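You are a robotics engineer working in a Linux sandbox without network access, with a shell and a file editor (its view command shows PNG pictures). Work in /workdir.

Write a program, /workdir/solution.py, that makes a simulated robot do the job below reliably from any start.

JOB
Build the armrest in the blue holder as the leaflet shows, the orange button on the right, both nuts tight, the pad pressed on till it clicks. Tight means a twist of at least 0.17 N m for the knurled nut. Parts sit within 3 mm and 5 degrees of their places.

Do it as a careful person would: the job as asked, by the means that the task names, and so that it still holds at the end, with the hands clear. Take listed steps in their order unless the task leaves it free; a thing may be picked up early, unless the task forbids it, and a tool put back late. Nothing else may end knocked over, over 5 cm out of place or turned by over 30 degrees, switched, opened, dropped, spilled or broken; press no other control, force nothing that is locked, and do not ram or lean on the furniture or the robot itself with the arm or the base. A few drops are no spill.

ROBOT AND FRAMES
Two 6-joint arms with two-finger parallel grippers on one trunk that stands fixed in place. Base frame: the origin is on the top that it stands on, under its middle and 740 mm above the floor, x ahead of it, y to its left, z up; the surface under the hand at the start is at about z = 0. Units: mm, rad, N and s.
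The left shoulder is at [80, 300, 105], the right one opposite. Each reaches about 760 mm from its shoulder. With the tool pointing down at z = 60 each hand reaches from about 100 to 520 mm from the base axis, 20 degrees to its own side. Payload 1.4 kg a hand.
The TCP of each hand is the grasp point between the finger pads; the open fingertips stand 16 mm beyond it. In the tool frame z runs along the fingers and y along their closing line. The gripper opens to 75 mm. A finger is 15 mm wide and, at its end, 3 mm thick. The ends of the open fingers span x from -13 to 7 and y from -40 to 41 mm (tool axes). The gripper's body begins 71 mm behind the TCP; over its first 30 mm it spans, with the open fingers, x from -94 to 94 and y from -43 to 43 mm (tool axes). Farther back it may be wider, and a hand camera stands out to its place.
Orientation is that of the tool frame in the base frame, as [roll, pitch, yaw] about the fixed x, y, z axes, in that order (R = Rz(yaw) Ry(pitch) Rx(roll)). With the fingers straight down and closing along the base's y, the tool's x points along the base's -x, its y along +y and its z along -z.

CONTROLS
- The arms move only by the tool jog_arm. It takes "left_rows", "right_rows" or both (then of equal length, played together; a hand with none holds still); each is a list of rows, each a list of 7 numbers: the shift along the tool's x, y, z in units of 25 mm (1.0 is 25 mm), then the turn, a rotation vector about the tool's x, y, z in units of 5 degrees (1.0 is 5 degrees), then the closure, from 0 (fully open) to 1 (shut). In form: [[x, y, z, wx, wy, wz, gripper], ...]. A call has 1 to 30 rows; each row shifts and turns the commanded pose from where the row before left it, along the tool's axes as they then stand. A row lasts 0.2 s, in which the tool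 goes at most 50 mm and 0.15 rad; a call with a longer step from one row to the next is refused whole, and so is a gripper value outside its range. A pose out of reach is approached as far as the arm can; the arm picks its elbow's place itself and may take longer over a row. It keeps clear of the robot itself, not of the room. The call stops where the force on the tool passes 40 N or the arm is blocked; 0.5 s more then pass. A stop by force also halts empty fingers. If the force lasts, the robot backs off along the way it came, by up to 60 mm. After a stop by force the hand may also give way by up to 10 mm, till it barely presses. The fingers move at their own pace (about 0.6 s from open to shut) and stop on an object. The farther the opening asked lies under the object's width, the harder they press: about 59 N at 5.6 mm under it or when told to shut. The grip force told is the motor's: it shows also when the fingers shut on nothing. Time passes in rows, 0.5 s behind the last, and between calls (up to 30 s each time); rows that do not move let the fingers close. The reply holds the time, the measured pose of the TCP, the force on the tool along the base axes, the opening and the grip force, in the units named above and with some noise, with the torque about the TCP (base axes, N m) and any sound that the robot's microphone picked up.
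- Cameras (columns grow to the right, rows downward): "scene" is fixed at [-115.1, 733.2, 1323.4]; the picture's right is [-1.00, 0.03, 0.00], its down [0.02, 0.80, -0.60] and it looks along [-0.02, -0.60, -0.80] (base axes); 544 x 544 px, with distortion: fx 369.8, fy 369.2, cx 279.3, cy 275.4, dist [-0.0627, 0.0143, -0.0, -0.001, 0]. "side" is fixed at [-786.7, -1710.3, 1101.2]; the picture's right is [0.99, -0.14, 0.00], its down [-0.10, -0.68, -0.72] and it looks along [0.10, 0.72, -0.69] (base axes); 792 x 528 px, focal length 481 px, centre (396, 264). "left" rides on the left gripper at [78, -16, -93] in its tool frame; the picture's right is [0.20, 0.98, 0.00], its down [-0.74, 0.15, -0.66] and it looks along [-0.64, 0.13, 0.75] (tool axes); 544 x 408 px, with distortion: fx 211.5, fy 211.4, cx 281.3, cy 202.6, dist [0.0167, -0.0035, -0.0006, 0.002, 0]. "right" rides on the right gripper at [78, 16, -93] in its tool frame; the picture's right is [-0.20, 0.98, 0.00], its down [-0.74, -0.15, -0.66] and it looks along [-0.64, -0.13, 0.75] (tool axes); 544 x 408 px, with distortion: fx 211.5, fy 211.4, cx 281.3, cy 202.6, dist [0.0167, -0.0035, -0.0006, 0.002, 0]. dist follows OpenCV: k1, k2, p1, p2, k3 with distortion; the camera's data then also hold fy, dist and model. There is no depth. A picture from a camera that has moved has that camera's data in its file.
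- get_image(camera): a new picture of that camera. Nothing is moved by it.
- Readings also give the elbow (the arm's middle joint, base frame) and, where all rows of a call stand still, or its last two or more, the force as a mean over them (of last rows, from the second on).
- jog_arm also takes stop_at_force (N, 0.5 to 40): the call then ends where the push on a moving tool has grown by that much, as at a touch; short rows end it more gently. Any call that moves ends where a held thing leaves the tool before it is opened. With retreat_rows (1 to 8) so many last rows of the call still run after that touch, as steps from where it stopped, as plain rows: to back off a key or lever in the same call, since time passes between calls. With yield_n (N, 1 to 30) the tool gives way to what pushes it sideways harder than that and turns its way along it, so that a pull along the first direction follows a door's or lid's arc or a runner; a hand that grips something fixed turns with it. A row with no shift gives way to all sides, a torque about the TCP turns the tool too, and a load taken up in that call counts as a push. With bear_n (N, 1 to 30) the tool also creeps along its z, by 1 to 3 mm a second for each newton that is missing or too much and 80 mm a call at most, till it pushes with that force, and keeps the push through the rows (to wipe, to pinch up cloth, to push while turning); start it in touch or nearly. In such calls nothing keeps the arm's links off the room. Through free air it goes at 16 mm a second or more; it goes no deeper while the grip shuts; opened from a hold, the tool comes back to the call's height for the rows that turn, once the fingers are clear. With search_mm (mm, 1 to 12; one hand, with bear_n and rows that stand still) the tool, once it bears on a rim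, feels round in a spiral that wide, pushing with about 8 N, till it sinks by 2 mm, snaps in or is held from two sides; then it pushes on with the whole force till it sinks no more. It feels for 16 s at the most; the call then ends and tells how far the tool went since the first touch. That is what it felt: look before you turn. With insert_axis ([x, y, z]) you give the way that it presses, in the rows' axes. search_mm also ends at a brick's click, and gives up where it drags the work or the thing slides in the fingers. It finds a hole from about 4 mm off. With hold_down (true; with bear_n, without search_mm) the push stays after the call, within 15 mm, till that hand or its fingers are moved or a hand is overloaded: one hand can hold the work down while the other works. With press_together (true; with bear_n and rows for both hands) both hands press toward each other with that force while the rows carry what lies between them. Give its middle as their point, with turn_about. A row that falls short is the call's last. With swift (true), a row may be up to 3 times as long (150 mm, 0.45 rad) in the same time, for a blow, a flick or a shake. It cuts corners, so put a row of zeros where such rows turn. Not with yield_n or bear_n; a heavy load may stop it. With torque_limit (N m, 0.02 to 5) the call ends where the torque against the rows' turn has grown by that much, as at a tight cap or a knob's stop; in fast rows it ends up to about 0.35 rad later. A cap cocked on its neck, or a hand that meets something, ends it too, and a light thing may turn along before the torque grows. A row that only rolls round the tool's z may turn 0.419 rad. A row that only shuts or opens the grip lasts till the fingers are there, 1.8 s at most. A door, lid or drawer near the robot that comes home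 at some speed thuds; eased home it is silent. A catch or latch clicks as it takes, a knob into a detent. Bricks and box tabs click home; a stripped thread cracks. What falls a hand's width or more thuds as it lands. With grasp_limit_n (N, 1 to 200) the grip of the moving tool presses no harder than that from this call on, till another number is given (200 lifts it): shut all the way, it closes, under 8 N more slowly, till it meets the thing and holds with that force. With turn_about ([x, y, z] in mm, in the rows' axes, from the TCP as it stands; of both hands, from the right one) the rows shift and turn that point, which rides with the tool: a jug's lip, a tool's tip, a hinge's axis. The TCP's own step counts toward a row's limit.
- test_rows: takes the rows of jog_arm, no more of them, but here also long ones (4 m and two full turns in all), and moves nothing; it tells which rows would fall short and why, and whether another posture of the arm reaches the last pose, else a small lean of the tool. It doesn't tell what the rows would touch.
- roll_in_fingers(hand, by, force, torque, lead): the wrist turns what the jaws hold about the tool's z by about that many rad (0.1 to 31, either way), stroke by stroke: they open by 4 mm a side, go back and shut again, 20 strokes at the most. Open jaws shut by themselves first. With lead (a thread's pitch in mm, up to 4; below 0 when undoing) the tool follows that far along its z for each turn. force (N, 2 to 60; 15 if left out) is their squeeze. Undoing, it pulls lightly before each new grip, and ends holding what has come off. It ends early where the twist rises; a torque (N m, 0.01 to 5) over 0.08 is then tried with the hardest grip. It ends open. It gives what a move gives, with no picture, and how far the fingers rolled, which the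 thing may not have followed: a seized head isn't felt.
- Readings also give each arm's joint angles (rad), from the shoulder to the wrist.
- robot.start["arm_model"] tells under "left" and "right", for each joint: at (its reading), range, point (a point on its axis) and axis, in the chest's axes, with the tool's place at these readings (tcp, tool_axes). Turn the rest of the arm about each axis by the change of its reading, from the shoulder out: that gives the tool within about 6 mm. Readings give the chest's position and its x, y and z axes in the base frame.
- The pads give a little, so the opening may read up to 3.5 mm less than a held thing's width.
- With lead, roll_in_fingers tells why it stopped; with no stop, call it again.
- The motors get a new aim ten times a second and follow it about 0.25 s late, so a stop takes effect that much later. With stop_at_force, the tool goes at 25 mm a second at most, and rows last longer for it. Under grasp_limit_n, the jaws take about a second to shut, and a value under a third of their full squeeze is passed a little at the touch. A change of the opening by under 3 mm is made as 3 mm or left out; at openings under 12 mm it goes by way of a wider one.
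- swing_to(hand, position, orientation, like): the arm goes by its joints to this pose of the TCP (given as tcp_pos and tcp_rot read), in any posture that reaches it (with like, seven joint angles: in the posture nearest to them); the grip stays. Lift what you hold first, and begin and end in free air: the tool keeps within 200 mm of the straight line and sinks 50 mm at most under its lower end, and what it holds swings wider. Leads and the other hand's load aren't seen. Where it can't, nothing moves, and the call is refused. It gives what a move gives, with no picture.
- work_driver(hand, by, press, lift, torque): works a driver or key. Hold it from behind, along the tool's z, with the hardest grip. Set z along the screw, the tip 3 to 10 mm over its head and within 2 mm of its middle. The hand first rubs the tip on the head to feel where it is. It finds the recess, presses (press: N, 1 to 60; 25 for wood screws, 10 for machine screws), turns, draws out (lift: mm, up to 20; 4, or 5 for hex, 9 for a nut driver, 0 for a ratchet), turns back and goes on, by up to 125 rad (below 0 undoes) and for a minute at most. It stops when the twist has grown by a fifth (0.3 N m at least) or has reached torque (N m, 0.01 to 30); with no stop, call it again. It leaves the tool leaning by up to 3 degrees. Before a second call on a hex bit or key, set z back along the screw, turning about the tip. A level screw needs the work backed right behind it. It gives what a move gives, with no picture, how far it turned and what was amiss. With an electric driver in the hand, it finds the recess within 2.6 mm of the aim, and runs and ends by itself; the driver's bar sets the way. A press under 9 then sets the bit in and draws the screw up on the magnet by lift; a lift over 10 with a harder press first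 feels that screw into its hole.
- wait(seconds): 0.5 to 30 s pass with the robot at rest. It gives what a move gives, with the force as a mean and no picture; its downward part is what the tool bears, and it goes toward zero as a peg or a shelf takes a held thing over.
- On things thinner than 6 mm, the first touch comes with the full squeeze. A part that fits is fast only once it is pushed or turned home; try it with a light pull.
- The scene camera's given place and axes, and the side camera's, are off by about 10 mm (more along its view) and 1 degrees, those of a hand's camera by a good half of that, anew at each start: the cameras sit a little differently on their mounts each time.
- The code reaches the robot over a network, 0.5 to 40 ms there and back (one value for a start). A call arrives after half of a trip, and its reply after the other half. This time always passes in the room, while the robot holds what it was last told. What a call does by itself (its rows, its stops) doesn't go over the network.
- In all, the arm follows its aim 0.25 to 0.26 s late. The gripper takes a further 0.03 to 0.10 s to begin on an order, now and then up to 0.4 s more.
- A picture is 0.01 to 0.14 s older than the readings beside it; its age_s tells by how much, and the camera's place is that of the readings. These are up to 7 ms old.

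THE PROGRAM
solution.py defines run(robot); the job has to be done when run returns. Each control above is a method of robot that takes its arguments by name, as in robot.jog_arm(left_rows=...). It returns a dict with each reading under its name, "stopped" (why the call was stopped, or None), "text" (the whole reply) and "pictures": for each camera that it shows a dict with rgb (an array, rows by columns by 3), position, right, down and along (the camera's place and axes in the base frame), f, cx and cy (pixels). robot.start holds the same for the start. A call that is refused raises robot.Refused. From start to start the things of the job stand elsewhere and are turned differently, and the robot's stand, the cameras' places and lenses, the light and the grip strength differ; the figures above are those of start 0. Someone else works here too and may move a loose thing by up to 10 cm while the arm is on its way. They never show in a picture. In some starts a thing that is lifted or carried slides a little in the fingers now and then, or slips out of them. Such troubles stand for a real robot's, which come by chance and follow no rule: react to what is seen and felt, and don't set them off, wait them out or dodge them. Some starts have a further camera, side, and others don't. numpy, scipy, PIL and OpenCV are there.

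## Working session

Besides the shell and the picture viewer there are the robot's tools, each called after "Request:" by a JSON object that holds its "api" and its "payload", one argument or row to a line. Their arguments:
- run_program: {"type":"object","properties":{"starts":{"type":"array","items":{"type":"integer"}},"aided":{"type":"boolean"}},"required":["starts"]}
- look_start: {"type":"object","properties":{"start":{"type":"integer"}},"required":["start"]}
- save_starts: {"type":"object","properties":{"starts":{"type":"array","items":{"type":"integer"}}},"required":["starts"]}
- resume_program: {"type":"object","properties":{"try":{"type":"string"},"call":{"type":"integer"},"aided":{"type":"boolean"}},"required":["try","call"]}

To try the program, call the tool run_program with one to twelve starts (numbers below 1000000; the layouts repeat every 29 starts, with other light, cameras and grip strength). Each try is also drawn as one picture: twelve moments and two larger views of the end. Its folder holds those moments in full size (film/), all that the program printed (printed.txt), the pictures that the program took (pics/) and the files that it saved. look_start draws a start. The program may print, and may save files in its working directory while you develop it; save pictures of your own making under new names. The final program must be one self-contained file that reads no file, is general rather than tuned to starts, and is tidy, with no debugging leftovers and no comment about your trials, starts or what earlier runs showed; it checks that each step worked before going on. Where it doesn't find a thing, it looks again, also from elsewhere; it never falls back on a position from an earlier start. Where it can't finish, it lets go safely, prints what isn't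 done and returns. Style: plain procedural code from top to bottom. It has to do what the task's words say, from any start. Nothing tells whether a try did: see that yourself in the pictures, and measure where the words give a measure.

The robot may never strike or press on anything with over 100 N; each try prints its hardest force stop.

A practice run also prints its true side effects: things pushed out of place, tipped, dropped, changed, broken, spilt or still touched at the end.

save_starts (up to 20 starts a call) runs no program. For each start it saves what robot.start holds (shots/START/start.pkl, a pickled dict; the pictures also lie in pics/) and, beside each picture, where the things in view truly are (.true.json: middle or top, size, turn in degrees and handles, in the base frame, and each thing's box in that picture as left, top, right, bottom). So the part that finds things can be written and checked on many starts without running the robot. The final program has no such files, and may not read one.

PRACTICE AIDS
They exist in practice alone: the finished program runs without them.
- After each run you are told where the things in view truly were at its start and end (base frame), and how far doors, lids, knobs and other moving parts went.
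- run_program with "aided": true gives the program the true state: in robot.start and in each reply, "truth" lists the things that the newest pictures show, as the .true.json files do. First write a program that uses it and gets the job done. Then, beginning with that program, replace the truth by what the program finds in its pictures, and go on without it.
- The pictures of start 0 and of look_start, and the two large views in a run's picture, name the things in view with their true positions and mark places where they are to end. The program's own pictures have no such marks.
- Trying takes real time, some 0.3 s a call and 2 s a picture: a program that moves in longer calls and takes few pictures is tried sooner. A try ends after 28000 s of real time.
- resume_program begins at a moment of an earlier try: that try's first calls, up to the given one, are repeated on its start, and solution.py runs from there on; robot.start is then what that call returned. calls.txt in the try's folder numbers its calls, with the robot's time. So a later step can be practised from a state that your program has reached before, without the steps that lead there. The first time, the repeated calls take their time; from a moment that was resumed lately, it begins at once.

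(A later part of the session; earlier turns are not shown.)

```bash
cd /workdir; cat src/a_geo.py src/b_shapes.py src/c_parts.py
```

```text
"""Builds the armrest in the blue holder, step by step as the leaflet shows.

The hand cameras calibrate the arms and find the parts by matching edge models.
Every part is then picked up, measured in the fingers and guided onto its seat.
Units are mm, rad, N and s; poses are 4 x 4 matrices in the base frame.
"""
import itertools
from types import SimpleNamespace

import cv2
import numpy as np
from scipy.sparse.csgraph import dijkstra
from scipy.spatial import ConvexHull
from scipy.spatial.transform import Rotation

DEG = np.pi / 180
UP = np.array([0., 0., 1.])
HANDS = ("left", "right")
OTHER = {"left": "right", "right": "left"}

state = SimpleNamespace(robot=None, reading=None, arms={}, things={}, missing={}, fitted=[], stopovers={}, clicks=0,
                        rng=np.random.default_rng(0))


class Trouble(Exception):
    """A step did not go as planned."""


# ---------------------------------------------------------------- geometry

def turn(axis, angle):
    """Rotation matrices about the x (0), y (1) or z (2) axis."""
    angle = np.asarray(angle, float)
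    i, j = (axis + 1) % 3, (axis + 2) % 3
    R = np.zeros(angle.shape + (3, 3))
    R[..., axis, axis] = 1
    R[..., i, i] = R[..., j, j] = np.cos(angle)
    R[..., j, i] = np.sin(angle)
    R[..., i, j] = -R[..., j, i]
    return R


def frame(p=(0, 0, 0), R=np.eye(3)):
    p = np.asarray(p, float)
    T = np.zeros(np.broadcast_shapes(p.shape[:-1], R.shape[:-2]) + (4, 4))
    T[..., :3, :3], T[..., :3, 3], T[..., 3, 3] = R, p, 1
    return T


def inverse(T):
    R = np.swapaxes(T[..., :3, :3], -1, -2)
    return frame(-(R @ T[..., :3, 3:])[..., 0], R)


def carry(T, points):
    return np.asarray(points, float) @ np.swapaxes(T[..., :3, :3], -1, -2) + (
        T[..., None, :3, 3] if T.ndim > 2 else T[:3, 3])


def shifted(T, by):
    return frame(T[..., :3, 3] + by, T[..., :3, :3])


def nudged(T, d):
    """T shifted by d[:3] and turned by d[3:] about its own origin, both along the base axes."""
    return frame(T[:3, 3] + d[:3], Rotation.from_rotvec(d[3:]).as_matrix() @ T[:3, :3])


def gap(A, B):
    """The nudge that takes pose A to pose B."""
    return np.r_[B[:3, 3] - A[:3, 3], Rotation.from_matrix(B[:3, :3] @ A[:3, :3].T).as_rotvec()]


def unit(v):
    return v / np.maximum(np.linalg.norm(v, axis=-1, keepdims=True), 1e-9)


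def norm(v):
    return np.linalg.norm(v, axis=-1)


def heading(T):
    return np.arctan2(T[1, 0], T[0, 0])


def pointing(yaw, lean, roll=0.):
    """Tool axes: fingers down, leaned towards the direction yaw, then rolled about themselves."""
    return turn(2, yaw) @ turn(1, np.pi - np.asarray(lean)) @ turn(2, roll)


# ---------------------------------------------------------------- arm kinematics

MIRROR = {"left": -1, "right": 1}
FOOT = {"left": np.array([60., 300., 105.]), "right": np.array([60., -300., 105.])}
UPPER_ARM, FOREARM, WRIST, TOOL = 264., np.array([-60., 0., 245.]), 74., np.array([44., 0., 166.35])
LOWEST = np.array([-2.4, -1.3, .35, -1.5, .3, -2.0])
HIGHEST = np.array([2.4, 2.0, 2.85, 1.5, 2.84, 2.0])
LINK_MASS = (0., 1.47, .98, .47, .4, .7)

# What the readings leave out: joint offsets, sag under load, gear slack, and the seats of the camera and the arm.
OFFSET, SAG, SLACK, MOUNT, SEAT = (slice(i, i + 6) for i in range(0, 30, 6))
USUAL_ERRORS = np.r_[np.zeros(6), 0, .0009, .0005, .0085, .017, 0, -.0025, -.0008, -.0004, -.001, -.0014, -.0012, np.zeros(12)]
ERROR_SPREAD = np.r_[np.full(6, .04), 1e-5, .001, .002, .004, .005, 1e-5, np.full(6, .0006),
                     7, 5, 7, .007, .007, .007, 8, 5, 5, .015, .015, 1e-5]


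def foot_of(hand, as_read):
    """Where the arm is mounted, as the robot's readings take it or as the cameras have found it."""
    return frame(FOOT[hand]) if as_read else nudged(frame(FOOT[hand]), state.arms[hand].errors[SEAT])


def linkage(hand, q, as_read=False):
    """A point on each joint's axis, the axes and the tool pose, for one or many sets of joint angles."""
    s, q, foot = MIRROR[hand], np.asarray(q, float), foot_of(hand, as_read)
    R = foot[:3, :3] @ turn(2, s * q[..., 0])
    swing_axis, pitch_axis, shoulder = s * R[..., 2], R[..., 1], foot[:3, 3] + 20 * R[..., 0]
    R = R @ turn(1, q[..., 1])
    elbow = shoulder + UPPER_ARM * R[..., 2]
    R = R @ turn(1, q[..., 2])
    wrist = elbow + R @ FOREARM
    R = R @ turn(1, q[..., 3])
    centre, swivel_axis = wrist + WRIST * R[..., 2], s * R[..., 0]
    R = R @ turn(0, s * (q[..., 4] - np.pi / 2)) @ turn(2, s * q[..., 5])
    points = np.stack([foot[:3, 3] + 0 * shoulder, shoulder, elbow, wrist, centre, centre], -2)
    axes = np.stack([swing_axis, pitch_axis, pitch_axis, pitch_axis, swivel_axis, s * R[..., 2]], -2)
    return points, axes, frame(centre + R @ TOOL, R)


def solve_joints(hand, T, as_read=False):
    """Joint angles for one or many tool poses; NaN where the arm is too short."""
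    T = inverse(foot_of(hand, as_read)) @ T
    s, R = MIRROR[hand], T[..., :3, :3]
    w = T[..., :3, 3] - R @ TOOL
    swing = np.arctan2(w[..., 1], w[..., 0])
    M = turn(2, -swing) @ R
    pitch = (np.arctan2(M[..., 0, 2], M[..., 2, 2]) + 1) % (2 * np.pi) - 1
    r, z = norm(w[..., :2]) - 20 - WRIST * np.sin(pitch), w[..., 2] - WRIST * np.cos(pitch)
    length = norm(FOREARM)
    cosine = (r * r + z * z - UPPER_ARM ** 2 - length ** 2) / (2 * UPPER_ARM * length)
    bend = np.arccos(np.where(abs(cosine) <= 1, cosine, np.nan))
    shoulder = np.arctan2(r, z) - np.arctan2(length * np.sin(bend), UPPER_ARM + length * np.cos(bend))
    elbow = bend - np.arctan2(FOREARM[0], FOREARM[2])
    return np.stack([s * swing, shoulder, elbow, pitch - shoulder - elbow,
                     np.pi / 2 - s * np.arcsin(np.clip(M[..., 1, 2], -1, 1)),
                     s * np.arctan2(M[..., 1, 0], M[..., 1, 1])], -1)


def jacobian(hand, q, point):
    """How a point on the tool shifts and turns with each joint (6 x 6)."""
    points, axes, _ = linkage(hand, q)
    return np.c_[np.cross(axes, point - points), axes].T


def load_torque(hand, q, burden):
    """The torque (N m) on each joint from a burden: a mass (kg) times its place [x, y, z, 1] in the tool frame."""
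    points, axes, T = linkage(hand, q)
    return (np.cross((T @ burden)[..., None, :3] - burden[3] * points, -9.81e-3 * UP) * axes).sum(-1)


def own_weight(hand, q, burden):
    """The torque (N m) that the weight of the arm and of its burden puts on each joint."""
    points, axes, T = linkage(hand, q)
    middles = (points + np.roll(points, -1, -2)) / 2
    middles[..., 5, :] = points[..., 5, :] + 80 * T[..., :3, 2]
    mass = np.array(LINK_MASS)[:, None]
    beyond = np.flip(np.cumsum(np.flip(mass * middles, -2), -2), -2) - np.cumsum(mass[::-1], 0)[::-1] * points
    return (np.cross(beyond, -9.81e-3 * UP) * axes).sum(-1) + load_torque(hand, q, burden)


# ---------------------------------------------------------------- shapes

def block(x, y, z):
    """Corners of a box; a single number stands for a width that is centred on zero."""
    spans = [(-s / 2, s / 2) if np.isscalar(s) else s for s in (x, y, z)]
    return np.array(list(itertools.product(*spans)), float)


def circle(x, y, z, diameter, sides=20):
    a = np.arange(sides) * 2 * np.pi / sides
    return np.c_[x + diameter / 2 * np.cos(a), y + diameter / 2 * np.sin(a), z + 0 * a]


def peg(x, y, *levels):
    """Corners of an upright round piece, given as (height, diameter) levels."""
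    return np.vstack([circle(x, y, z, diameter) for z, diameter in levels])


def oblong(x, y, z):
    return block(x, y, (z, z))[[0, 4, 6, 2]]


def rounded(x, y, z, radius):
    """Corners of a box from height zero to z whose edges are all rounded."""
    a, b = (angles.ravel() for angles in np.meshgrid(*[np.arange(4) * np.pi / 6] * 2))
    bulge = np.unique(np.c_[np.cos(a) * np.cos(b), np.cos(a) * np.sin(b), np.sin(a)].round(6), axis=0)
    return np.vstack([corner + np.sign(corner) * (bulge - 1) * radius for corner in block(x, y, z)]) + UP * z / 2


def tube(x, y, z, radius):
    """Corners of a box from height zero to z whose upright edges are rounded."""
    corners = rounded(x, y, z, radius)
    return np.c_[corners[:, :2], np.where(corners[:, 2] > z / 2, z, 0)][abs(abs(corners[:, 2] - z / 2) - z / 2 + radius) < .01]


def bevelled(x, y, z, bevel):
    """Corners of a box whose top edges are cut off."""
    return np.vstack([block(x, y, (z[0], z[1] - bevel)), oblong(np.add(x, (bevel, -bevel)), np.add(y, (bevel, -bevel)), z[1])])


def facets(corners):
    """The planes of a convex piece and its edges, each with the normals of the faces on both sides."""
    hull = ConvexHull(corners)
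    edges = []
    for i, (triangle, neighbours) in enumerate(zip(hull.simplices, hull.neighbors)):
        for k, j in enumerate(neighbours):
            if i < j and hull.equations[i, :3] @ hull.equations[j, :3] < .999:
                edges.append((*corners[np.delete(triangle, k)], hull.equations[i, :3], hull.equations[j, :3]))
    return np.unique(hull.equations.round(4), axis=0), edges


def depth(pieces, points):
    """How far the points lie outside the nearest convex piece (below zero: inside)."""
    return np.min([(points @ planes[:, :3].T + planes[:, 3]).max(-1) for planes in pieces], 0)


def shape(*pieces, rims=(), spacing=5., edges_above=-np.inf, tilts=(), leans=(), centre=None, coiled=False, shiny=False, deck=0., **traits):
    """A solid of convex pieces, with points along its edges and along the rims of its holes."""
    solids, edges = zip(*map(facets, pieces))
    edges = sum(edges, [])
    for rim, side in rims:
        edges += [(a, b, side, side) for a, b in zip(rim, np.roll(rim, 1, 0))]
    rows = []
    for a, b, n1, n2 in edges:
        count = max(1, round(norm(b - a) / spacing))
        rows += [(a + (b - a) * (i + .5) / count, unit(b - a), n1, n2, np.full(3, norm(b - a) / count))
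                 for i in range(count)]
    at, along, n1, n2, length = np.array(rows).transpose(1, 0, 2)
    on_rim = (n1 == n2).all(1)
    angles = (np.arange(8)[:, None, None] + .5) * np.pi / 4
    buried = (depth(solids, at + .4 * (np.cos(angles) * n1 + np.sin(angles) * np.cross(along, n1))) < 0).sum(0)
    sharp = on_rim | ((n1 * n2).sum(1) < .82)
    keep = (on_rim | np.where(sharp, (buried != 4) & (buried < 8), buried <= 4)) & (at[:, 2] > edges_above)
    corners = np.vstack(pieces)
    middle = (corners.min(0) + corners.max(0)) / 2
    outline = np.vstack([corners, at[keep]])
    outline = outline[np.unique((outline / 12).round(), axis=0, return_index=True)[1]]
    rests = [turn(axis, angle * DEG) for axis, angle in [(0, 0), *tilts, *leans]]
    rests = [frame(-np.r_[(R @ middle)[:2], (corners @ R[2]).min()], R) for R in rests]
    return SimpleNamespace(pieces=solids, rests=rests[:1 + len(tilts)], leans=rests[1 + len(tilts):], centre=middle if centre is None else np.array(centre, float),
                            corners=corners, middle=middle, reach=norm(corners - middle).max(), outline=outline,
                           at=at[keep], along=along[keep], n1=n1[keep], n2=n2[keep], sharp=sharp[keep] & (not coiled), coiled=coiled, shiny=shiny, deck=deck,
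                           length=length[keep, 0], on_rim=on_rim[keep], **traits)


# ---------------------------------------------------------------- the things on the table

def site(point, axis, width, bite, dislike=0.):
    """A place to grip: the fingers close along that axis, and the point lies bite mm beyond the TCP."""
    return SimpleNamespace(point=np.array(point, float), axis=axis, width=width, bite=bite, dislike=dislike)


STUD_X, BUTTON_X, HEAD_TOP, STUD_TOP = 75., 47., 101., 135.
ROUND = 24
SHAPES = {
    "holder": shape(block((-26.5, 134), 95, (0, 11.7)), bevelled((-20, -4), (-41, 41), (11.7, 42), 2),
                    *[bevelled((-4, 30), y, (11.7, 42), 2) for y in ((25.7, 41), (-41, -25.7))],
                    *[peg(x, 0, (11.7, 7.8), (23.3, 7.8), (26, 4.4)) for x in (60, 100)],
                    *[block((43, 66.5), y, (0, 7.8)) for y in ((47.5, 70), (-70, -47.5))],
                    *[peg(55.5, y, (7.8, 10), (10, 10)) for y in (59, -59)], spins=1, deck=11.7),
    "bracket": shape(block((3, 120), 50, (0, 6)), block(6, 50, (0, 48)),
                     np.vstack([block(6, 40, (48, 163)), oblong(2.5, 36.5, 165)]),
                     rims=[(circle(x, 0, 6, 9.5), UP) for x in (60, 100)], spins=1, mass=.55, shiny=True, centre=(28, 0, 44), tilts=[(0, 90), (0, -90), (1, -90)],
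                     sites=[site((0, 0, z), 0, 6, 2) for z in (75, 110, 145)] + [site((0, 0, z), 1, 40, 6) for z in (75, 110, 145)]
                     + [site((x, 0, 3), 2, 6, 2) for x in (40, 80)] + [site((0, 0, 30), 1, 50, 6), site((35, 0, 4), 1, 50, 12, 5)]),
    "sleeve": shape(rounded(54, 24, 40, 2), spacing=4, spins=2, mass=.04, tilts=[(0, 90), (1, 90)],
                    rims=[(oblong(40.7, 6.6, z), side * UP) for z, side in ((40, 1), (0, -1))],
                    sites=[site((x, 0, 22), 1, 24, 5) for x in (-10, 0, 10)] + [site((0, 0, 22), 0, 54, 8, .3)]),
    "column": shape(tube(56, 26, 95, 3), block(176, 40, (95, HEAD_TOP)),
                    *[peg(x, 0, (HEAD_TOP, 13.8), (121, 13.8)) for x in (STUD_X, -STUD_X)],
                    *[peg(x, 0, (121, 5.5), (133.7, 5.5), (STUD_TOP, 4)) for x in (STUD_X, -STUD_X)],
                    rims=[(circle(BUTTON_X, 0, z, 21.3), side * UP) for z, side in ((HEAD_TOP, 1), (95, -1))],
                    spins=1, mass=.15, centre=(0, 0, 65), tilts=[(0, 85.7), (0, -85.7)],
                    sites=[site((x, 0, 98), 1, 40, 3, .3) for x in (0, -25, 25, -55, 55)] + [site((0, 0, z), axis, width, bite)
                           for z in (45, 65) for axis, width, bite in ((1, 26, 4), (0, 56, 7))]),
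    "button": shape(peg(0, 0, (0, 14), (2.8, 20), (22, 20)), peg(0, 0, (22, 28), (30, 28)),
                    peg(0, 0, (30, 6), (35.3, 6), (37.2, 3.8)), spacing=3, spins=ROUND, mass=.015,
                    tilts=[(0, 78.5), (0, 162)],
                    sites=[site((0, 0, 27), 1, 28, 11)]),
    "spring": shape(peg(0, 0, (0, 10.8), (11.5, 10.8)), spacing=1.5, spins=ROUND, mass=.002, coiled=True, tilts=[(0, 90)],
                    sites=[site((0, 0, 8.5), 1, 10.8, 12.5)]),
    "cover": shape(block(183, 47, (0, 26)), rims=[(circle(x, 0, 26, 7.6), UP) for x in (STUD_X, -STUD_X)],
                   spins=2, mass=.06, tilts=[(0, 90)], sites=[site((x, 0, 15), 1, 47, 6) for x in (0, -30, 30, -60, 60)]),
    "nut": shape(peg(0, 0, (0, 21.8), (11, 21.8)), spacing=3, spins=ROUND, mass=.02, tilts=[(0, 90)], leans=[(0, 36)],
                 rims=[(circle(0, 0, z, 6.5), side * UP) for z, side in ((11, 1), (0, -1))],
                 sites=[site((0, 0, 7.5), 1, 21.8, 11.5), site((0, 0, 9), 1, 21.8, 12.5, 4)]),
    "pad": shape(rounded(215, 58, 31, 4.7), spins=2, mass=.1, tilts=[(0, 90)], sites=[site((x, 0, 17), 1, 58, 6) for x in (0, -35, 35, -70, 70)]),
    "stand": shape(block(120, 70, (0, 11.7)), block(38.5, 5, (11.7, 31)), spins=2, deck=11.7),
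    "board": shape(block(210, 50, (0, 8)), spins=2, deck=8.),
    "leaflet": shape(np.vstack([block((-96, 96), 420, (0, 4)), oblong((57, 61), 420, 258)]), spacing=10, spins=1),
    "wall": shape(block((0, 50), 3000, (0, 900)), spacing=500),
}
KINDS = {name: name.split()[-1] for name in ("leaflet", "holder", "pad", "column", "cover", "button", "sleeve", "board", "stand",
                                             "bracket", "first nut", "second nut", "spring")}

# Brightness, redness and yellowness against the table's, as logarithms, and how much each of them varies.
COLOURS = {
    "table": ((-.05, 0, 0), (.2, .017, .03)),
    "holder": ((-.52, -.29, -.44), (.35, .06, .08)),
    "bracket": ((.16, -.095, -.175), (.45, .028, .048)),
    "sleeve": ((.1, -.072, -.108), (.4, .027, .045)),
    "column": ((-.97, -.085, -.175), (.3, .045, .075)),
    "button": ((-.35, .32, .47), (.45, .09, .17)),
    "spring": ((0, -.08, -.15), (.35, .03, .055)),
    "cover": ((-.05, -.124, -.245), (.28, .02, .035)),
    "nut": ((-.42, .1, .56), (.4, .05, .18)),
    "pad": ((-.84, -.11, -.22), (.28, .03, .045)),
    "stand": ((-.05, .052, .14), (.24, .02, .042)),
    "board": ((.1, .035, .106), (.2, .018, .042)),
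}
```

```bash
cd /workdir; cat src/d_arm.py
```

```text
# ---------------------------------------------------------------- the robot's own body

FULL_OPENING = 75.
FINGER_LEVELS = ((15.6, (-6.7, 5), (0, 2.9)), (-11.6, (-30.4, 5.4), (.9, 7.4)), (-38, (-54.6, 5.5), (2.6, 18.3)),
                 (-54, (-92, 6), (3, 26)))
FINGER = [np.vstack([oblong(x, y, z) for z, x, y in pair]) for pair in zip(FINGER_LEVELS, FINGER_LEVELS[1:])]
FINGERS = {side: shape(*[piece * (1, side, 1) for piece in FINGER], spacing=3, edges_above=-34) for side in (1, -1)}
FINGER_BALLS = np.array([(x, thick / 2, z, thick / 2) for z, back, thick in (
    (14.2, -8, 3), (9, -12.5, 4), (2, -18.5, 5.2), (-7, -26.5, 6.8), (-18, -36, 10), (-30, -47, 15), (-43, -68, 21))
    for x in np.linspace(back + thick / 2, 5.4 - thick / 2, 3 + (z < 0))])
BODY_BALLS = np.array([(x, y, -72, 18) for x in (-80, -57, -33, -10) for y in (-32, -11, 11, 32)]
                      + [(-44, 0, z, 38) for z in (-110, -140, -170)]
                      + [(x, 0, -122 + x / 6, 14) for x in (0, 22, 44, 66)], float)
# Spheres round the links: the joint before, the distances along the link and towards its back, and the radius.
UPPER_ARM_RADIUS = 50.
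LINK_BALLS = np.array([(3, 37, 0, 40), (3, 74, 0, 38), (3, 74, 42, 36), (3, 74, 68, 38), (3, 35, 38, 32)]
                      + [(2, 252 - 40 * i, 9.8 * i, 40) for i in range(6)] + [(2, 20, 35, 46)]
                      + [(1, 44 * i, 0, UPPER_ARM_RADIUS) for i in range(1, 7)])
SURE_RADIUS, LOW_THINGS = 385., 16.
PARKED = np.array([-.9, -.4, 1.3, 1.2, 1.57, 0.])
FIXTURES = [np.array([[*FOOT[hand][:2], z, 62] for z in (0, 50, 100)]) for hand in HANDS] + [
    np.array([[0, 0, z, 60 if z == 0 else 32] for z in range(0, 900, 40)], float)]
FOOT_PLATES = [SimpleNamespace(shape=shape(block(84, 210, (0, 22))), pose=frame(FOOT[hand] * (1, 1, 0)), hand=None) for hand in HANDS]


def hand_balls(hand, opening):
    """Spheres (x, y, z, radius in tool axes) that stand for the gripper and its camera."""
    finger = FINGER_BALLS + (0, opening / 2, 0, 0)
    return np.vstack([finger, finger * (1, -1, 1, 1), BODY_BALLS, (86, 18 * MIRROR[hand], -104, 22)])


def arm_balls(hand, q, opening):
    """Centres and radii of the spheres that stand for a whole arm, for one or many sets of joint angles."""
    points, axes, T = linkage(hand, q)
    balls = hand_balls(hand, opening)
    starts = points[..., LINK_BALLS[:, 0].astype(int), :]
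    along = unit(points[..., LINK_BALLS[:, 0].astype(int) + 1, :] - starts)
    links = starts + LINK_BALLS[:, 1:2] * along + LINK_BALLS[:, 2:3] * np.cross(along, axes[..., 1:2, :])
    return np.concatenate([carry(T, balls[:, :3]), links], -2), np.r_[balls[:, 3], LINK_BALLS[:, 3]]


def room_to(things, centres, radii, table=0.):
    """The distance of each sphere from the nearest of the things and from a table at that height."""
    room = centres[..., 2] - radii - table
    radii = np.broadcast_to(radii, room.shape)
    for thing in things:
        local = carry(inverse(thing.pose), centres)
        near = norm(local - thing.shape.middle) < thing.shape.reach + radii + 40
        if near.any():
            room[near] = np.minimum(room[near], depth(thing.shape.pieces, local[near]) - radii[near])
    return room


def room_between(centres, radii, balls):
    """The least distance between each set of spheres and some fixed spheres."""
    squares = (centres ** 2).sum(-1)[..., None] - 2 * centres @ balls[:, :3].T + (balls[:, :3] ** 2).sum(-1)
    return (np.sqrt(np.maximum(squares, 0)) - balls[:, 3] - radii[:, None]).min((-1, -2))


def standing(*but):
    """The things that have been found and that no hand holds."""
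    return [thing for thing in state.things.values() if thing.hand is None and not any(thing is b for b in but)]


def robot_room(hand, centres, radii, other_q=None):
    """The distance of an arm's spheres from the mast, the arms' feet and the other arm."""
    other = state.arms[OTHER[hand]]
    balls = np.column_stack(arm_balls(other.hand, other.q if other_q is None else other_q, other.opening))
    return np.min([room_between(centres, radii, FIXTURES[2]),
                   room_between(centres, radii + 25, FIXTURES[HANDS.index(other.hand)]),
                   room_between(centres[..., :-13, :], radii[:-13] + 10, FIXTURES[HANDS.index(hand)]),
                   room_between(centres[..., 1::3, :], radii[1::3] + 25, balls[1::3])], 0)


def room_to_unseen(hand, centres, radii):
    """The distance of an arm's spheres from wherever the things that have not been found might stand."""
    height = max([SHAPES[KINDS[name]].corners[:, 2].max() for name in state.missing if name != "leaflet"], default=0)
    room = (centres[..., 2] - radii - height)[..., radii < UPPER_ARM_RADIUS].min(-1)
    if "leaflet" in state.missing:
        room = np.minimum(room, SURE_RADIUS - (norm((centres - FOOT[hand])[..., :2]) + radii).max(-1))
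    return room


def travel_room(hand, q):
    """The free room round the arm, and round what it holds, at each set of joint angles."""
    arm = state.arms[hand]
    centres, radii = arm_balls(hand, q, arm.opening)
    others = standing()
    room = np.min([room_to(others, centres, radii, LOW_THINGS).min(-1), robot_room(hand, centres, radii),
                   room_to_unseen(hand, centres, radii)], 0)
    if arm.load:
        outline = carry(linkage(hand, q)[2] @ arm.load.pose, arm.load.shape.outline)
        other = state.arms[OTHER[hand]]
        balls = np.vstack(FIXTURES + [np.column_stack(arm_balls(other.hand, other.q, other.opening))[1::2]])
        room = np.min([room, room_to(others, outline, 0.).min(-1),
                       room_between(outline, np.full(outline.shape[-2], 5.), balls)], 0)
    return room


# ---------------------------------------------------------------- calibration model

GEAR_PLAY = np.array([.0028, .001, .0012, .0012, .0016, .0012])


def true_angles(hand, motors, way, burden):
    """Where the links are when the motors read so and last went that way."""
    errors = state.arms[hand].errors
    return motors + errors[OFFSET] + errors[SAG] * own_weight(hand, motors, burden) + errors[SLACK] * way


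def motor_angles(hand, q, way=0.):
    motors = q - state.arms[hand].errors[OFFSET]
    return motors + q - true_angles(hand, motors, way, state.arms[hand].burden)


def joint_margin(hand, q):
    """How far the motors stay from their limits (below zero: out of reach)."""
    motors = q - state.arms[hand].errors[OFFSET]
    return np.nan_to_num(np.minimum(motors - LOWEST, HIGHEST - motors).min(-1), nan=-1)


def note(reading):
    """Takes over a reply's readings."""
    state.reading = reading
    for hand, arm in state.arms.items():
        read = frame(reading[hand + "_tcp_pos"], Rotation.from_euler("xyz", reading[hand + "_tcp_rot"]).as_matrix())
        motors = solve_joints(hand, read, as_read=True)
        arm.way = np.clip(arm.way + (motors - arm.motors) / GEAR_PLAY, -1, 1)
        arm.motors, arm.read, arm.opening = motors, read, reading[hand + "_width"]
        arm.q = true_angles(hand, motors, arm.way, arm.burden)
        arm.pose = linkage(hand, arm.q)[2]
    return reading


def connect(robot):
    state.robot, state.things, state.missing, state.fitted = robot, {}, dict.fromkeys(KINDS), []
    for hand in HANDS:
        state.arms[hand] = SimpleNamespace(hand=hand, errors=USUAL_ERRORS.copy(), motors=np.zeros(6), way=np.zeros(6),
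                                           closure=0., load=None, grip=0., burden=np.zeros(4), stance=None,
                                           lag=USUAL_LAG.copy(), lag_doubt=np.diag(LAG_SPREAD ** 2))
    note(robot.start)
    for arm in state.arms.values():
        arm.command, arm.way = arm.read, np.zeros(6)
        picture = robot.start["pictures"][arm.hand]
        arm.mount, arm.size = inverse(arm.read) @ camera_place(picture), picture["rgb"].shape
        arm.lens = np.array([[picture["f"], 0, picture["cx"]], [0, picture.get("fy", picture["f"]), picture["cy"]], [0, 0, 1]])
        arm.dist = np.array(picture.get("dist", np.zeros(5)), float)


# ---------------------------------------------------------------- moving

# A soft joint rests away from its command by its friction, a bias and its give under the hand's weight and the load.
STIFFNESS = np.array([80., 80., 80., 10., 10., 10.])
LANDING_SPREAD = np.array([.0025, .004, .004, .0025, .0022, .0025])
USUAL_LAG = np.r_[.008, .012, .016, .016, .014, .012, np.zeros(6), .17, 1]
LAG_SPREAD = np.r_[np.full(6, .004), np.full(6, .004), .08, .4]
HAND_WEIGHT = np.array([0., 0., -40., 1.])


def lag_terms(hand, motors, ways):
    """What each of the arm's lag figures adds to the command, for the motors to get there going those ways."""
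    sags = [-load_torque(hand, motors, burden) / STIFFNESS for burden in (HAND_WEIGHT, state.arms[hand].burden)]
    return np.concatenate([np.eye(6) * ways[..., None], np.eye(6) + 0 * ways[..., None], np.stack(sags, -1)], -1)


def learn_lag(hand, command, ways, moved):
    """Updates the lag figures from where the joints that were to move have come to rest."""
    arm, used = state.arms[hand], ways != 0
    terms = lag_terms(hand, arm.motors, ways)[used]
    seen = (command - arm.motors + .003 * ways * (moved * ways < .001))[used]
    fading = .04 * (np.arange(len(arm.lag)) < 12)
    lag = arm.lag + fading * (USUAL_LAG - arm.lag)
    doubt = arm.lag_doubt + np.diag(fading * LAG_SPREAD ** 2)
    spread = terms @ doubt @ terms.T + np.diag((1.3 * LANDING_SPREAD[used]) ** 2)
    gain, most = doubt @ terms.T @ np.linalg.inv(spread), 2.5 * np.sqrt(np.diag(spread))
    arm.lag, arm.lag_doubt = lag + gain @ (seen - terms @ lag).clip(-most, most), doubt - gain @ terms @ doubt


def spaced(hand, start, waypoints, pace):
    """Motor angles, one set for each row, along straight lines in joint space through the waypoints."""
    path = []
    for last, goal in zip([start, *waypoints], waypoints):
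        poses = linkage(hand, np.linspace(last, goal, 9), as_read=True)[2]
        steps = np.array([gap(a, b) for a, b in zip(poses, poses[1:])])
        count = int(8 * max(norm(steps[:, :3]).max() / 48, norm(steps[:, 3:]).max() / .145) / pace) + 1
        path += list(np.linspace(last, goal, count + 1)[1:])


def rows_for(hand, commands):
    """Rows that lead the commanded pose through the motor angles."""
    arm, rows = state.arms[hand], []
    path = spaced(hand, solve_joints(hand, arm.command, as_read=True), commands, 1.)
    for T in linkage(hand, path, as_read=True)[2]:
        step = inverse(arm.command) @ T
        shift, spin = step[:3, 3].round(1), Rotation.from_matrix(step[:3, :3]).as_rotvec().round(4)
        arm.command = arm.command @ frame(shift, Rotation.from_rotvec(spin).as_matrix())
        rows.append([*shift / 25, *spin / (5 * DEG), arm.closure])
    return rows


def command_anew(hand):
    """Sets the commanded pose afresh, to hold the arm where it is, after rows that were not carried out."""
    arm = state.arms[hand]
    motors = (arm.motors + lag_terms(hand, arm.motors, np.zeros(6)) @ arm.lag).clip(LOWEST, HIGHEST)
    for T in (linkage(hand, motors, as_read=True)[2], arm.read):
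        arm.command = T
        try:
            return note(state.robot.swing_to(hand=hand, position=list(T[:3, 3]), like=list(np.insert(motors, 2, 0)),
                                             orientation=list(Rotation.from_matrix(T[:3, :3]).as_euler("xyz"))))
        except state.robot.Refused:
            continue
    return None


def play(hand, rows, **options):
    """Sends the rows; returns why they were cut short, if they were."""
    for first in range(0, len(rows), 30):
        reply = note(state.robot.jog_arm(**{hand + "_rows": rows[first:first + 30]}, **options))
        state.clicks += "snap" in reply["text"].partition("heard:")[2]
        if reply["stopped"] or "out of reach" in reply["text"]:
            command_anew(hand)
            return reply["stopped"] or "out of reach"
    return None


def still(hand, count):
    return [[0.] * 6 + [state.arms[hand].closure]] * count


def drive(hand, path, free=True, push=0., **options):
    """Leads the motors along a path, each command ahead by the joint's lag; in free air that lag is learnt."""
    arm = state.arms[hand]
    trail = np.vstack([arm.motors, path])
    ways = np.sign(np.diff(trail, axis=0).round(4))
    pushing = load_torque(hand, path, np.array([4., 0, 15, 1])) / 9.81 / STIFFNESS * np.reshape(push, (-1, 1))
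    commands = (path + pushing + lag_terms(hand, path, ways) @ arm.lag).clip(LOWEST - .03, HIGHEST + .03)
    stopped = play(hand, rows_for(hand, commands) + still(hand, 1), **options)
    if free and not stopped:
        learn_lag(hand, commands[-1], ways[-1] * (ways[-1] == ways[-2:][0]), (arm.motors - trail[-3:][0]))
    return stopped


def leg_is_free(hand, a, b, wanted):
    """Whether the straight line in joint space keeps the wanted room, or at least what its ends have."""
    count = int(abs(b - a).max() / .03) + 3
    room = travel_room(hand, np.linspace(a, b, count))
    away = np.linspace(0, abs(b - a).max(), count) * 40
    return (room >= np.minimum(wanted, np.minimum(room[0] - 1 + away, room[-1] - 1 + away[::-1]))).all()


def route(hand, goal, wanted=22.):
    """Waypoints in joint space from the arm's place to the goal, clear of everything that is known."""
    start = state.arms[hand].q
    if leg_is_free(hand, start, goal, wanted):
        return [goal]
    ends = linkage(hand, np.array([start, goal]))[2]
    raised = [solve_joints(hand, shifted(T, UP * rise - back * T[:3, 2])) for T in ends
              for rise, back in ((40, 0), (90, 0), (160, 0), (0, 50), (50, 50), (120, 50))]
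    near = np.repeat([start, goal], 20, 0) + state.rng.normal(size=(40, 6)) * (.12, .15, .15, .2, .25, .3) - (0, .1, .1, 0, 0, 0)
    tilted = [q - (0, back, 0, up, 0, 0) for q in (start, goal) for back, up in ((.15, 0), (.35, .1), (.6, .2))]
    spread = state.rng.normal(size=(160, 6)) * (.4, .35, .35, .35, .35, .5) - (0, .35, .1, .1, 0, 0)
    between = start + (goal - start) * state.rng.random((160, 1)) + spread * np.linspace(.3, 1.5, 160)[:, None]
    nodes = np.vstack([raised, tilted, near, between])
    nodes = nodes[joint_margin(hand, nodes) > .02]
    nodes = np.vstack([start, goal, nodes[travel_room(hand, nodes) > wanted][:90]])
    lengths = norm((nodes[:, None] - nodes) * (1.5, 1.5, 1.2, .8, .8, .5)) + .1
    checked = set()
    for _ in range(400):
        costs, before = dijkstra(lengths, indices=0, return_predecessors=True)
        if not np.isfinite(costs[1]):
            break
        path = [1]
        while path[0]:
            path.insert(0, before[path[0]])
        for i, j in zip(path, path[1:]):
            if (i, j) not in checked and not leg_is_free(hand, nodes[i], nodes[j], wanted):
                lengths[i, j] = lengths[j, i] = np.inf
                break
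            checked.add((i, j))
        else:
            return list(nodes[path[1:]])
    if wanted > 10:
        return route(hand, goal, wanted / 2)
    raise Trouble(f"no free way for the {hand} arm")


def travel(hand, q):
    """Moves the arm through free air to these joint angles."""
    arm = state.arms[hand]
    waypoints = [motor_angles(hand, waypoint) for waypoint in route(hand, q)]
    if drive(hand, spaced(hand, arm.motors, waypoints, .55 if arm.load else .85)):
        raise Trouble(f"the {hand} arm was stopped on its way")
```

```bash
cd /workdir; cat src/e_see.py
```

```text
# ---------------------------------------------------------------- pictures

OPPONENT = np.array([[.33, .34, .33], [.8, -.8, 0], [.4, .4, -.8]], np.float32)
FREE_ROWS = 275


def camera_place(picture):
    axes = np.array([picture["right"], picture["down"], picture["along"]], float).T
    return frame(picture["position"], Rotation.from_matrix(axes).as_matrix())


def stance_of(hand):
    """A record of how the arm stands; its drift is what the pictures add to the joint readings."""
    arm = state.arms[hand]
    if arm.stance is None or abs(arm.stance.motors - arm.motors).max() > .0015 or abs(arm.stance.opening - arm.opening) > 1:
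        near = arm.stance is not None and abs(arm.stance.motors - arm.motors).max() < .15
        arm.stance = SimpleNamespace(hand=hand, motors=arm.motors, way=arm.way, opening=arm.opening, burden=arm.burden,
                                     drift=arm.stance.drift if near else np.zeros(6))
    return arm.stance


def place_shot(shot):
    """Works out where the tools and the camera were when the picture was taken."""
    for stance in shot.stances.values():
        stance.q = true_angles(stance.hand, stance.motors, stance.way, stance.burden)
        stance.pose = nudged(linkage(stance.hand, stance.q)[2], stance.drift)
    arm = state.arms[shot.hand]
    shot.pose = shot.stances[shot.hand].pose @ nudged(arm.mount, arm.errors[MOUNT])
    return shot


def tones_of(rgb):
    """Brightness and two colour contrasts, with the grain smoothed."""
    return cv2.GaussianBlur(rgb.astype(np.float32) @ OPPONENT.T, (0, 0), .6)


def take(hand):
    """A picture from this hand's camera."""
    picture = state.robot.get_image(camera=hand)["pictures"][hand]
    arm = state.arms[hand]
    arm.motors = solve_joints(hand, camera_place(picture) @ inverse(arm.mount), as_read=True)
    stance_of(hand).motors = arm.motors
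    rgb = picture["rgb"][:FREE_ROWS + 10].copy()
    return place_shot(SimpleNamespace(hand=hand, rgb=rgb, tones=tones_of(rgb), maps={}, lens=arm.lens, dist=arm.dist,
                                      size=arm.size, stances={h: stance_of(h) for h in HANDS}))


def project(shot, points):
    """The pixels of points, and which of them lie in the usable part of the picture."""
    x, y, z = np.moveaxis((points - shot.pose[:3, 3]) @ shot.pose[:3, :3], -1, 0)
    x, y = x / np.maximum(z, 1), y / np.maximum(z, 1)
    k1, k2, p1, p2, k3 = shot.dist
    r2 = np.minimum(x * x + y * y, 3.5)
    gain = 1 + r2 * (k1 + r2 * (k2 + r2 * k3))
    u = shot.lens[0, 2] + shot.lens[0, 0] * (x * gain + 2 * p1 * x * y + p2 * (r2 + 2 * x * x))
    v = shot.lens[1, 2] + shot.lens[1, 1] * (y * gain + 2 * p2 * x * y + p1 * (r2 + 2 * y * y))
    return np.stack([u, v], -1), (z > 25) & (u > 3) & (u < shot.size[1] - 4) & (v > 3) & (v < FREE_ROWS)


def sample(image, pixels):
    """The image's values at rows of pixels."""
    return cv2.remap(image, pixels.astype(np.float32), None, cv2.INTER_LINEAR, borderMode=cv2.BORDER_REPLICATE)


def fingers(stance):
    return [SimpleNamespace(shape=FINGERS[side], pose=frame((0, side * stance.opening / 2, 0)), hand=stance.hand)
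            for side in (1, -1)]


def pose_in(shot, thing):
    return thing.pose if thing.hand is None else shot.stances[thing.hand].pose @ thing.pose


def hidden_by(shape, pose, eye, points, swell):
    """Which points the solid, grown by swell, hides from the eye."""
    eye, points = carry(inverse(pose), eye), carry(inverse(pose), points)
    hidden = np.zeros(len(points), bool)
    near = distance_to_sight(shape.middle[None], eye, points)[:, 0] < shape.reach + 3
    for planes in shape.pieces if near.any() else ():
        start = points[near] @ planes[:, :3].T + planes[:, 3] - swell
        change = planes[:, :3] @ eye + planes[:, 3] - swell - start
        crossing = -start / np.where(abs(change) < 1e-9, 1e-9, change)
        hidden[near] |= (np.where(change < 0, crossing, 0).max(1).clip(0) <
                         np.where(change >= 0, crossing, 1).min(1).clip(None, 1))
    return hidden


def distance_to_sight(centres, eye, points):
    """The distances of the centres (columns) from the lines of sight to the points (rows)."""
    rays, centres = points - eye, centres - eye
    share = (rays @ centres.T / (rays ** 2).sum(1)[:, None]).clip(0, 1)
    return norm(centres - share[..., None] * rays[:, None])


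def unhidden(shot, points, things, own=None):
    """Which points the camera sees past the robot and those things."""
    eye, far = shot.pose[:3, 3], shot.stances[OTHER[shot.hand]]
    seen = project(shot, points)[1]
    for other in fingers(shot.stances[shot.hand]) + fingers(far) + FOOT_PLATES + things:
        if seen.any() and not (other.shape is own and other.hand):
            swell = 1.2 if other.hand else .3
            seen[seen] = ~hidden_by(other.shape, pose_in(shot, other), eye, points[seen], swell)
    centres, radii = arm_balls(far.hand, far.q, far.opening)
    bulk = np.vstack([np.c_[centres, radii][radii > 13]] + FIXTURES)
    seen[seen] = (distance_to_sight(bulk[:, :3], eye, points[seen]) > bulk[:, 3] * .85).all(1)
    return seen


def visible_edges(shot, thing):
    """The numbers of the thing's edge points that show in the picture, and which of them are on its outline."""
    shape, pose, eye = thing.shape, pose_in(shot, thing), shot.pose[:3, 3]
    sight = unit(carry(inverse(pose), eye) - shape.at)
    first, second = (shape.n1 * sight).sum(1) > 0, (shape.n2 * sight).sum(1) > 0
    index = np.flatnonzero(np.where(shape.sharp, first | second, first != second))
    points = carry(pose, shape.at[index])
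    seen = unhidden(shot, points, [other for other in state.things.values() if other is not thing], shape)
    seen[seen] = ~hidden_by(shape, pose, eye, points[seen], -.35)
    index = index[seen]
    return index, ((first != second) | shape.on_rim)[index]


def busy_map(shot):
    """Where the picture is full of fine lines, as on a coil of wire."""
    if "busy" not in shot.maps:
        slope = sum((cv2.Sobel(shot.tones, -1, *order, scale=1 / 8) ** 2).sum(-1) for order in ((1, 0), (0, 1)))
        slope /= (shot.tones[..., 0] + 60) ** 2
        wide, narrow = (cv2.getStructuringElement(cv2.MORPH_ELLIPSE, (size, size)) for size in (5, 3))
        shot.maps["busy"] = cv2.erode(cv2.morphologyEx(slope / (slope + .035 ** 2), cv2.MORPH_CLOSE, wide), narrow)
    return shot.maps["busy"]


def match_edges(shot, thing, index, reach):
    """Looks up to reach pixels across each edge point for the picture's edge."""
    shape, pose = thing.shape, pose_in(shot, thing)
    points = carry(pose, shape.at[index])
    pixels, *moved = project(shot, points + np.r_[np.zeros((1, 3)), np.eye(3) * .1][:, None])[0]
    motion = (np.stack(moved, -1) - pixels[..., None]) * 10
    along = (motion @ (shape.along[index] @ pose[:3, :3].T)[..., None])[..., 0]
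    size = np.minimum(norm(along) * shape.length[index], 6) / 6
    along = unit(along)
    across = along[:, ::-1] * (1, -1)
    steps = np.arange(-2 * reach - 3, 2 * reach + 4) / 2
    line = pixels[:, None] + steps[:, None] * across[:, None]
    image = busy_map(shot) if shape.coiled else shot.tones
    before, middle, after = (sample(image, line + side * along[:, None]) for side in (-1.2, 0, 1.2))
    profile = (before + middle + after) / 3
    if shape.coiled:
        outward = np.sign((across * (pixels - project(shot, carry(pose, shape.middle))[0])).sum(1))
        contrast, level = (profile[:, :-2] - profile[:, 2:]) * outward[:, None], 4.
    else:
        contrast = norm(profile[:, 2:] - profile[:, :-2]) - .2 * norm(after - before)[:, 1:-1]
        level = profile[:, 2:-2, 0] + 60
    low, peak, high = contrast[:, :-2], contrast[:, 1:-1], contrast[:, 2:]
    offsets = steps[2:-2] + .25 * (low - high) / np.minimum(low - 2 * peak + high, -1e-6)
    strength = np.where((peak >= low) & (peak > high), peak.clip(0), 0) / level
    belief = strength ** 2 / (strength ** 2 + .028 ** 2)
    best = np.arange(len(index)), (belief * np.exp(-2 * (steps[2:-2] / (reach + .5)) ** 2)).argmax(1)
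    return SimpleNamespace(points=points, pixels=pixels, pull=(across[:, None] @ motion)[:, 0], size=size,
                           offset=offsets[best].clip(-reach - 1, reach + 1), belief=belief[best])


def support(shots, thing, holes_only=False):
    """The share of the thing's visible outline that the pictures bear out, and that outline's length in pixels."""
    good = total = 0.
    for shot in shots:
        index, outline = visible_edges(shot, thing)
        outline &= thing.shape.on_rim[index] | (not holes_only)
        if outline.any():
            match = match_edges(shot, thing, index[outline], 2)
            good += match.size @ (match.belief * np.exp(-match.offset ** 2 / 2.5))
            total += match.size.sum()
    return good / max(total, 1e-6), total * 6


def about(point, R=np.eye(3)):
    """Turns a nudge about the point, given in the axes R, into a twist about the base's origin."""
    M = np.kron(np.eye(2), R)
    M[:3, 3:] = np.cross(point, R.T).T
    return M


def common_features(shots):
    """For each two pictures that show the same small features, the cameras' rays to them."""
    sift, features, ties = cv2.SIFT_create(700, contrastThreshold=.02), [], []
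    for shot in shots:
        spots, marks = sift.detectAndCompute(cv2.cvtColor(shot.rgb[:FREE_ROWS], cv2.COLOR_RGB2GRAY), None)
        if len(spots) > 8:
            flat = cv2.undistortPoints(np.array([[spot.pt] for spot in spots]) - .25, shot.lens, shot.dist)[:, 0]
            features.append((shot, unit(np.c_[flat, np.ones(len(flat))]), np.sqrt(marks / marks.sum(1, keepdims=True))))
    for (first, a, marks_a), (second, b, marks_b) in itertools.combinations(features, 2):
        unlike = 1 - marks_a @ marks_b.T
        best, (least, next_least) = unlike.argmin(1), np.partition(unlike, 1, 1)[:, :2].T
        good = (least < .55 * next_least) & (unlike.argmin(0)[best] == np.arange(len(a))) & (norm(a - b[best]) > .02)
        if good.sum() > 5:
            ties.append((first, second, a[good], b[best[good]]))
    return ties


def ray_misses(first, second, a, b):
    """By how many pixels the rays of two cameras miss each other, and how that changes with a twist of the first."""
    (a, moment_a), (b, moment_b) = [(rays @ T[:3, :3].T, np.cross(T[:3, 3], rays @ T[:3, :3].T))
                                    for rays, T in ((a, first.pose), (b, second.pose))]
    base = second.pose[:3, 3] - first.pose[:3, 3]
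    scale = first.lens[0, 0] / np.sqrt((np.cross(base, a) ** 2 + np.cross(base, b) ** 2).sum(1) + 400)
    change = np.c_[np.cross(a, b), np.cross(a, moment_b) + np.cross(moment_a, b)]
    return -(a * moment_b + b * moment_a).sum(1) * scale, change * scale[:, None]


def fit(shots, things, spreads, reaches=(8, 5, 3, 2, 2), drift=(.7, .15), ties=None):
    """Moves the things' edge models onto the pictures; spreads tell how far (mm, degrees) each pose may be off.

    With ties between the pictures, the arms are calibrated as well.
    """
    calibrate = ties is not None
    stances = list({id(s): s for shot in shots for s in shot.stances.values()}.values())
    blocks = {id(item): slice(6 * i, 6 * i + 6) for i, item in enumerate(list(things) + stances)}
    count = 6 * len(blocks)
    error_blocks = {hand: slice(count + 30 * i, count + 30 * i + 30) for i, hand in enumerate(HANDS)}
    units = np.repeat((1, DEG), 3)
    stiffness = np.concatenate([np.multiply(s, units) for s in spreads] + [np.repeat(drift, 3) * units] * len(stances)
                               + [ERROR_SPREAD] * 2 * calibrate) ** -2.
    guesses = [thing.pose for thing in things]
    pairs = [(shot, thing) for shot in shots
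             for thing in list(things) + (fingers(shot.stances[shot.hand]) if calibrate else [])]

    def tool_motion(stance):
        M = np.zeros((6, len(stiffness)))
        M[:, blocks[id(stance)]] = about(stance.pose[:3, 3])
        if calibrate:
            J, load = jacobian(stance.hand, stance.q, np.zeros(3)), own_weight(stance.hand, stance.motors, stance.burden)
            M[:, error_blocks[stance.hand]] = np.hstack([J, J * load, J * stance.way, 0 * J, about(FOOT[stance.hand])])
        return M

    def camera_motion(shot):
        M = tool_motion(shot.stances[shot.hand])
        if calibrate:
            M[:, error_blocks[shot.hand]][:, MOUNT] = about(shot.pose[:3, 3], shot.stances[shot.hand].pose[:3, :3])
        return M

    def add(offsets, J, M, weight):
        width = max(reach / 2, 1.)
        weighted = J.T * (weight / (1 + (offsets / width) ** 2) ** 2 / width)
        H[:] += M.T @ (weighted @ J) @ M
        b[:] += M.T @ (weighted @ offsets)

    for round_number, reach in enumerate(reaches):
        cameras = {id(shot): camera_motion(place_shot(shot)) for shot in shots}
        if round_number in (0, len(reaches) - 2):
            edges = [visible_edges(shot, thing)[0] for shot, thing in pairs]
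        H = np.diag(stiffness)
        b = -stiffness * np.concatenate([gap(g, t.pose) for g, t in zip(guesses, things)] + [s.drift for s in stances]
                                        + [state.arms[hand].errors - USUAL_ERRORS for hand in HANDS] * calibrate)
        for tie in ties or ():
            add(*ray_misses(*tie), cameras[id(tie[0])] - cameras[id(tie[1])], .3)
        for (shot, thing), index in zip(pairs, edges):
            if len(index) < 4:
                continue
            parent = shot.stances.get(thing.hand)
            M = (tool_motion(parent) if parent else 0) - cameras[id(shot)]
            if id(thing) in blocks:
                M[:, blocks[id(thing)]] = about(pose_in(shot, thing)[:3, 3], parent.pose[:3, :3] if parent else np.eye(3))
            match = match_edges(shot, thing, index, reach)
            add(match.offset, np.c_[match.pull, np.cross(match.points, match.pull)], M,
                match.size * match.belief * (1 if id(thing) in blocks else .3))
        step = np.linalg.solve(H, b)
        for thing in things:
            thing.pose = nudged(thing.pose, step[blocks[id(thing)]])
        for stance in stances:
            stance.drift = stance.drift + step[blocks[id(stance)]]
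        for hand in HANDS * calibrate:
            state.arms[hand].errors = state.arms[hand].errors + step[error_blocks[hand]]
    for shot in shots:
        place_shot(shot)
    return np.sqrt(np.diag(np.linalg.inv(H)))[:6 * len(things)].reshape(-1, 6) / units


def edge_maps(shot, blur):
    """For eight directions, how much more of an edge runs across them at each pixel than round about."""
    if blur not in shot.maps:
        dx, dy = (cv2.Sobel(shot.tones, -1, *order, scale=1 / 8) / (shot.tones[..., :1] + 60) for order in ((1, 0), (0, 1)))
        xx, xy, yy = (dx * dx).sum(-1), (dx * dy).sum(-1), (dy * dy).sum(-1)
        direction = np.arctan2(2 * xy, xx - yy)
        belief = (xx + yy) / (xx + yy + .028 ** 2)
        maps = [belief * np.cos(direction - np.float32(k * np.pi / 4)).clip(0) ** 2 for k in range(8)]
        maps = [cv2.GaussianBlur(m, (0, 0), blur) - cv2.GaussianBlur(m, (0, 0), 3 * blur) for m in maps]
        shot.maps[blur] = (np.array(maps) * 100 * blur).round().clip(-127, 127).astype(np.int8)
    return shot.maps[blur]


def edge_scores(shot, thing, index, poses, blur):
    """How well those edge points of the thing meet the picture's edges, for each of many poses."""
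    shape, parent = thing.shape, shot.stances[thing.hand].pose if thing.hand else np.eye(4)
    pixels, seen = project(shot, carry(parent @ poses, shape.at[index]))
    along = project(shot, carry(parent @ poses, shape.at[index] + shape.along[index]))[0] - pixels
    sector = np.round(np.arctan2(along[..., 0], -along[..., 1]) * 8 / np.pi).astype(int) % 8
    column, row = np.moveaxis(np.round(pixels).astype(int) * seen[..., None], -1, 0)
    return (edge_maps(shot, blur)[sector, row, column] * seen * np.minimum(norm(along) * shape.length[index], 6)).sum(-1)


def evolve(poses, pivot, spread, scores):
    """Scatters poses about a point of the shape, ever more finely round the best ones; returns the best and its score."""
    for score, (count, share, kept) in zip(scores, ((1500, 1, 25), (400, .25, 8), (400, .08, 1))):
        parents = poses[np.arange(count) % len(poses)]
        scatter = state.rng.normal(size=(count, 6)) * spread * np.repeat((1, DEG), 3) * share
        at = parents[:, :3, :3] @ pivot + parents[:, :3, 3]
        poses = np.vstack([poses, frame(at + scatter[:, :3], Rotation.from_rotvec(scatter[:, 3:]).as_matrix()) @ shifted(parents, -at)])
        merits = score(poses)
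        poses = poses[np.argsort(-merits)[:kept]]
    return poses[0], merits.max()


def comb(shots, thing, spread):
    """Leaves the thing at that pose round its own whose edges match best."""
    edges = [visible_edges(shot, thing)[0] for shot in shots]
    edges = [index[::len(index) // 90 + 1] for index in edges]
    pivot = inverse(thing.pose)[:3, 3] if thing.hand else thing.shape.middle
    scores = [lambda poses, blur=blur: sum(edge_scores(shot, thing, index, poses, blur) for shot, index in zip(shots, edges))
              for blur in (3.5, 1.8, 1.)]
    thing.pose = evolve(thing.pose[None], pivot, spread, scores)[0]


def align(shot, thing, span=7.):
    """Corrects the camera's place, across its line of sight and by up to span, so that a resting thing matches best."""
    sight = unit(carry(thing.pose, thing.shape.middle) - shot.pose[:3, 3])
    across = unit(np.cross(sight, shot.pose[:3, 1]))
    steps = np.stack(np.meshgrid(*[np.linspace(-span, span, 21)] * 2), -1).reshape(-1, 2)
    shifts, index = steps @ np.array([across, np.cross(sight, across)]), visible_edges(shot, thing)[0]
    score = edge_scores(shot, thing, index[::len(index) // 300 + 1], shifted(thing.pose, shifts), 1.4).clip(0) + 200
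    stance = shot.stances[shot.hand]
    stance.drift = stance.drift - np.r_[shifts[(score / (2 + (norm(steps) / span) ** 2)).argmax()], 0, 0, 0]
    place_shot(shot)


def recover(shots, thing, spread, wide_spread, guesses, good):
    """Fits one thing; while the pictures bear that out poorly, combs round other guesses. Keeps the best support."""
    fit(shots, [thing], [spread])
    best = support(shots, thing)[0], thing.pose
    for guess, enough in zip(guesses, [good] * 2 + [good - .15] * len(guesses)):
        if best[0] < enough:
            thing.pose = guess
            comb(shots, thing, wide_spread)
            fit(shots, [thing], [spread], reaches=(4, 3, 2, 2))
            shown, length = support(shots, thing)
            best = max(best, (shown * length / (length + 8) - .02, thing.pose), key=lambda pair: pair[0])
    thing.support, thing.pose = best
```

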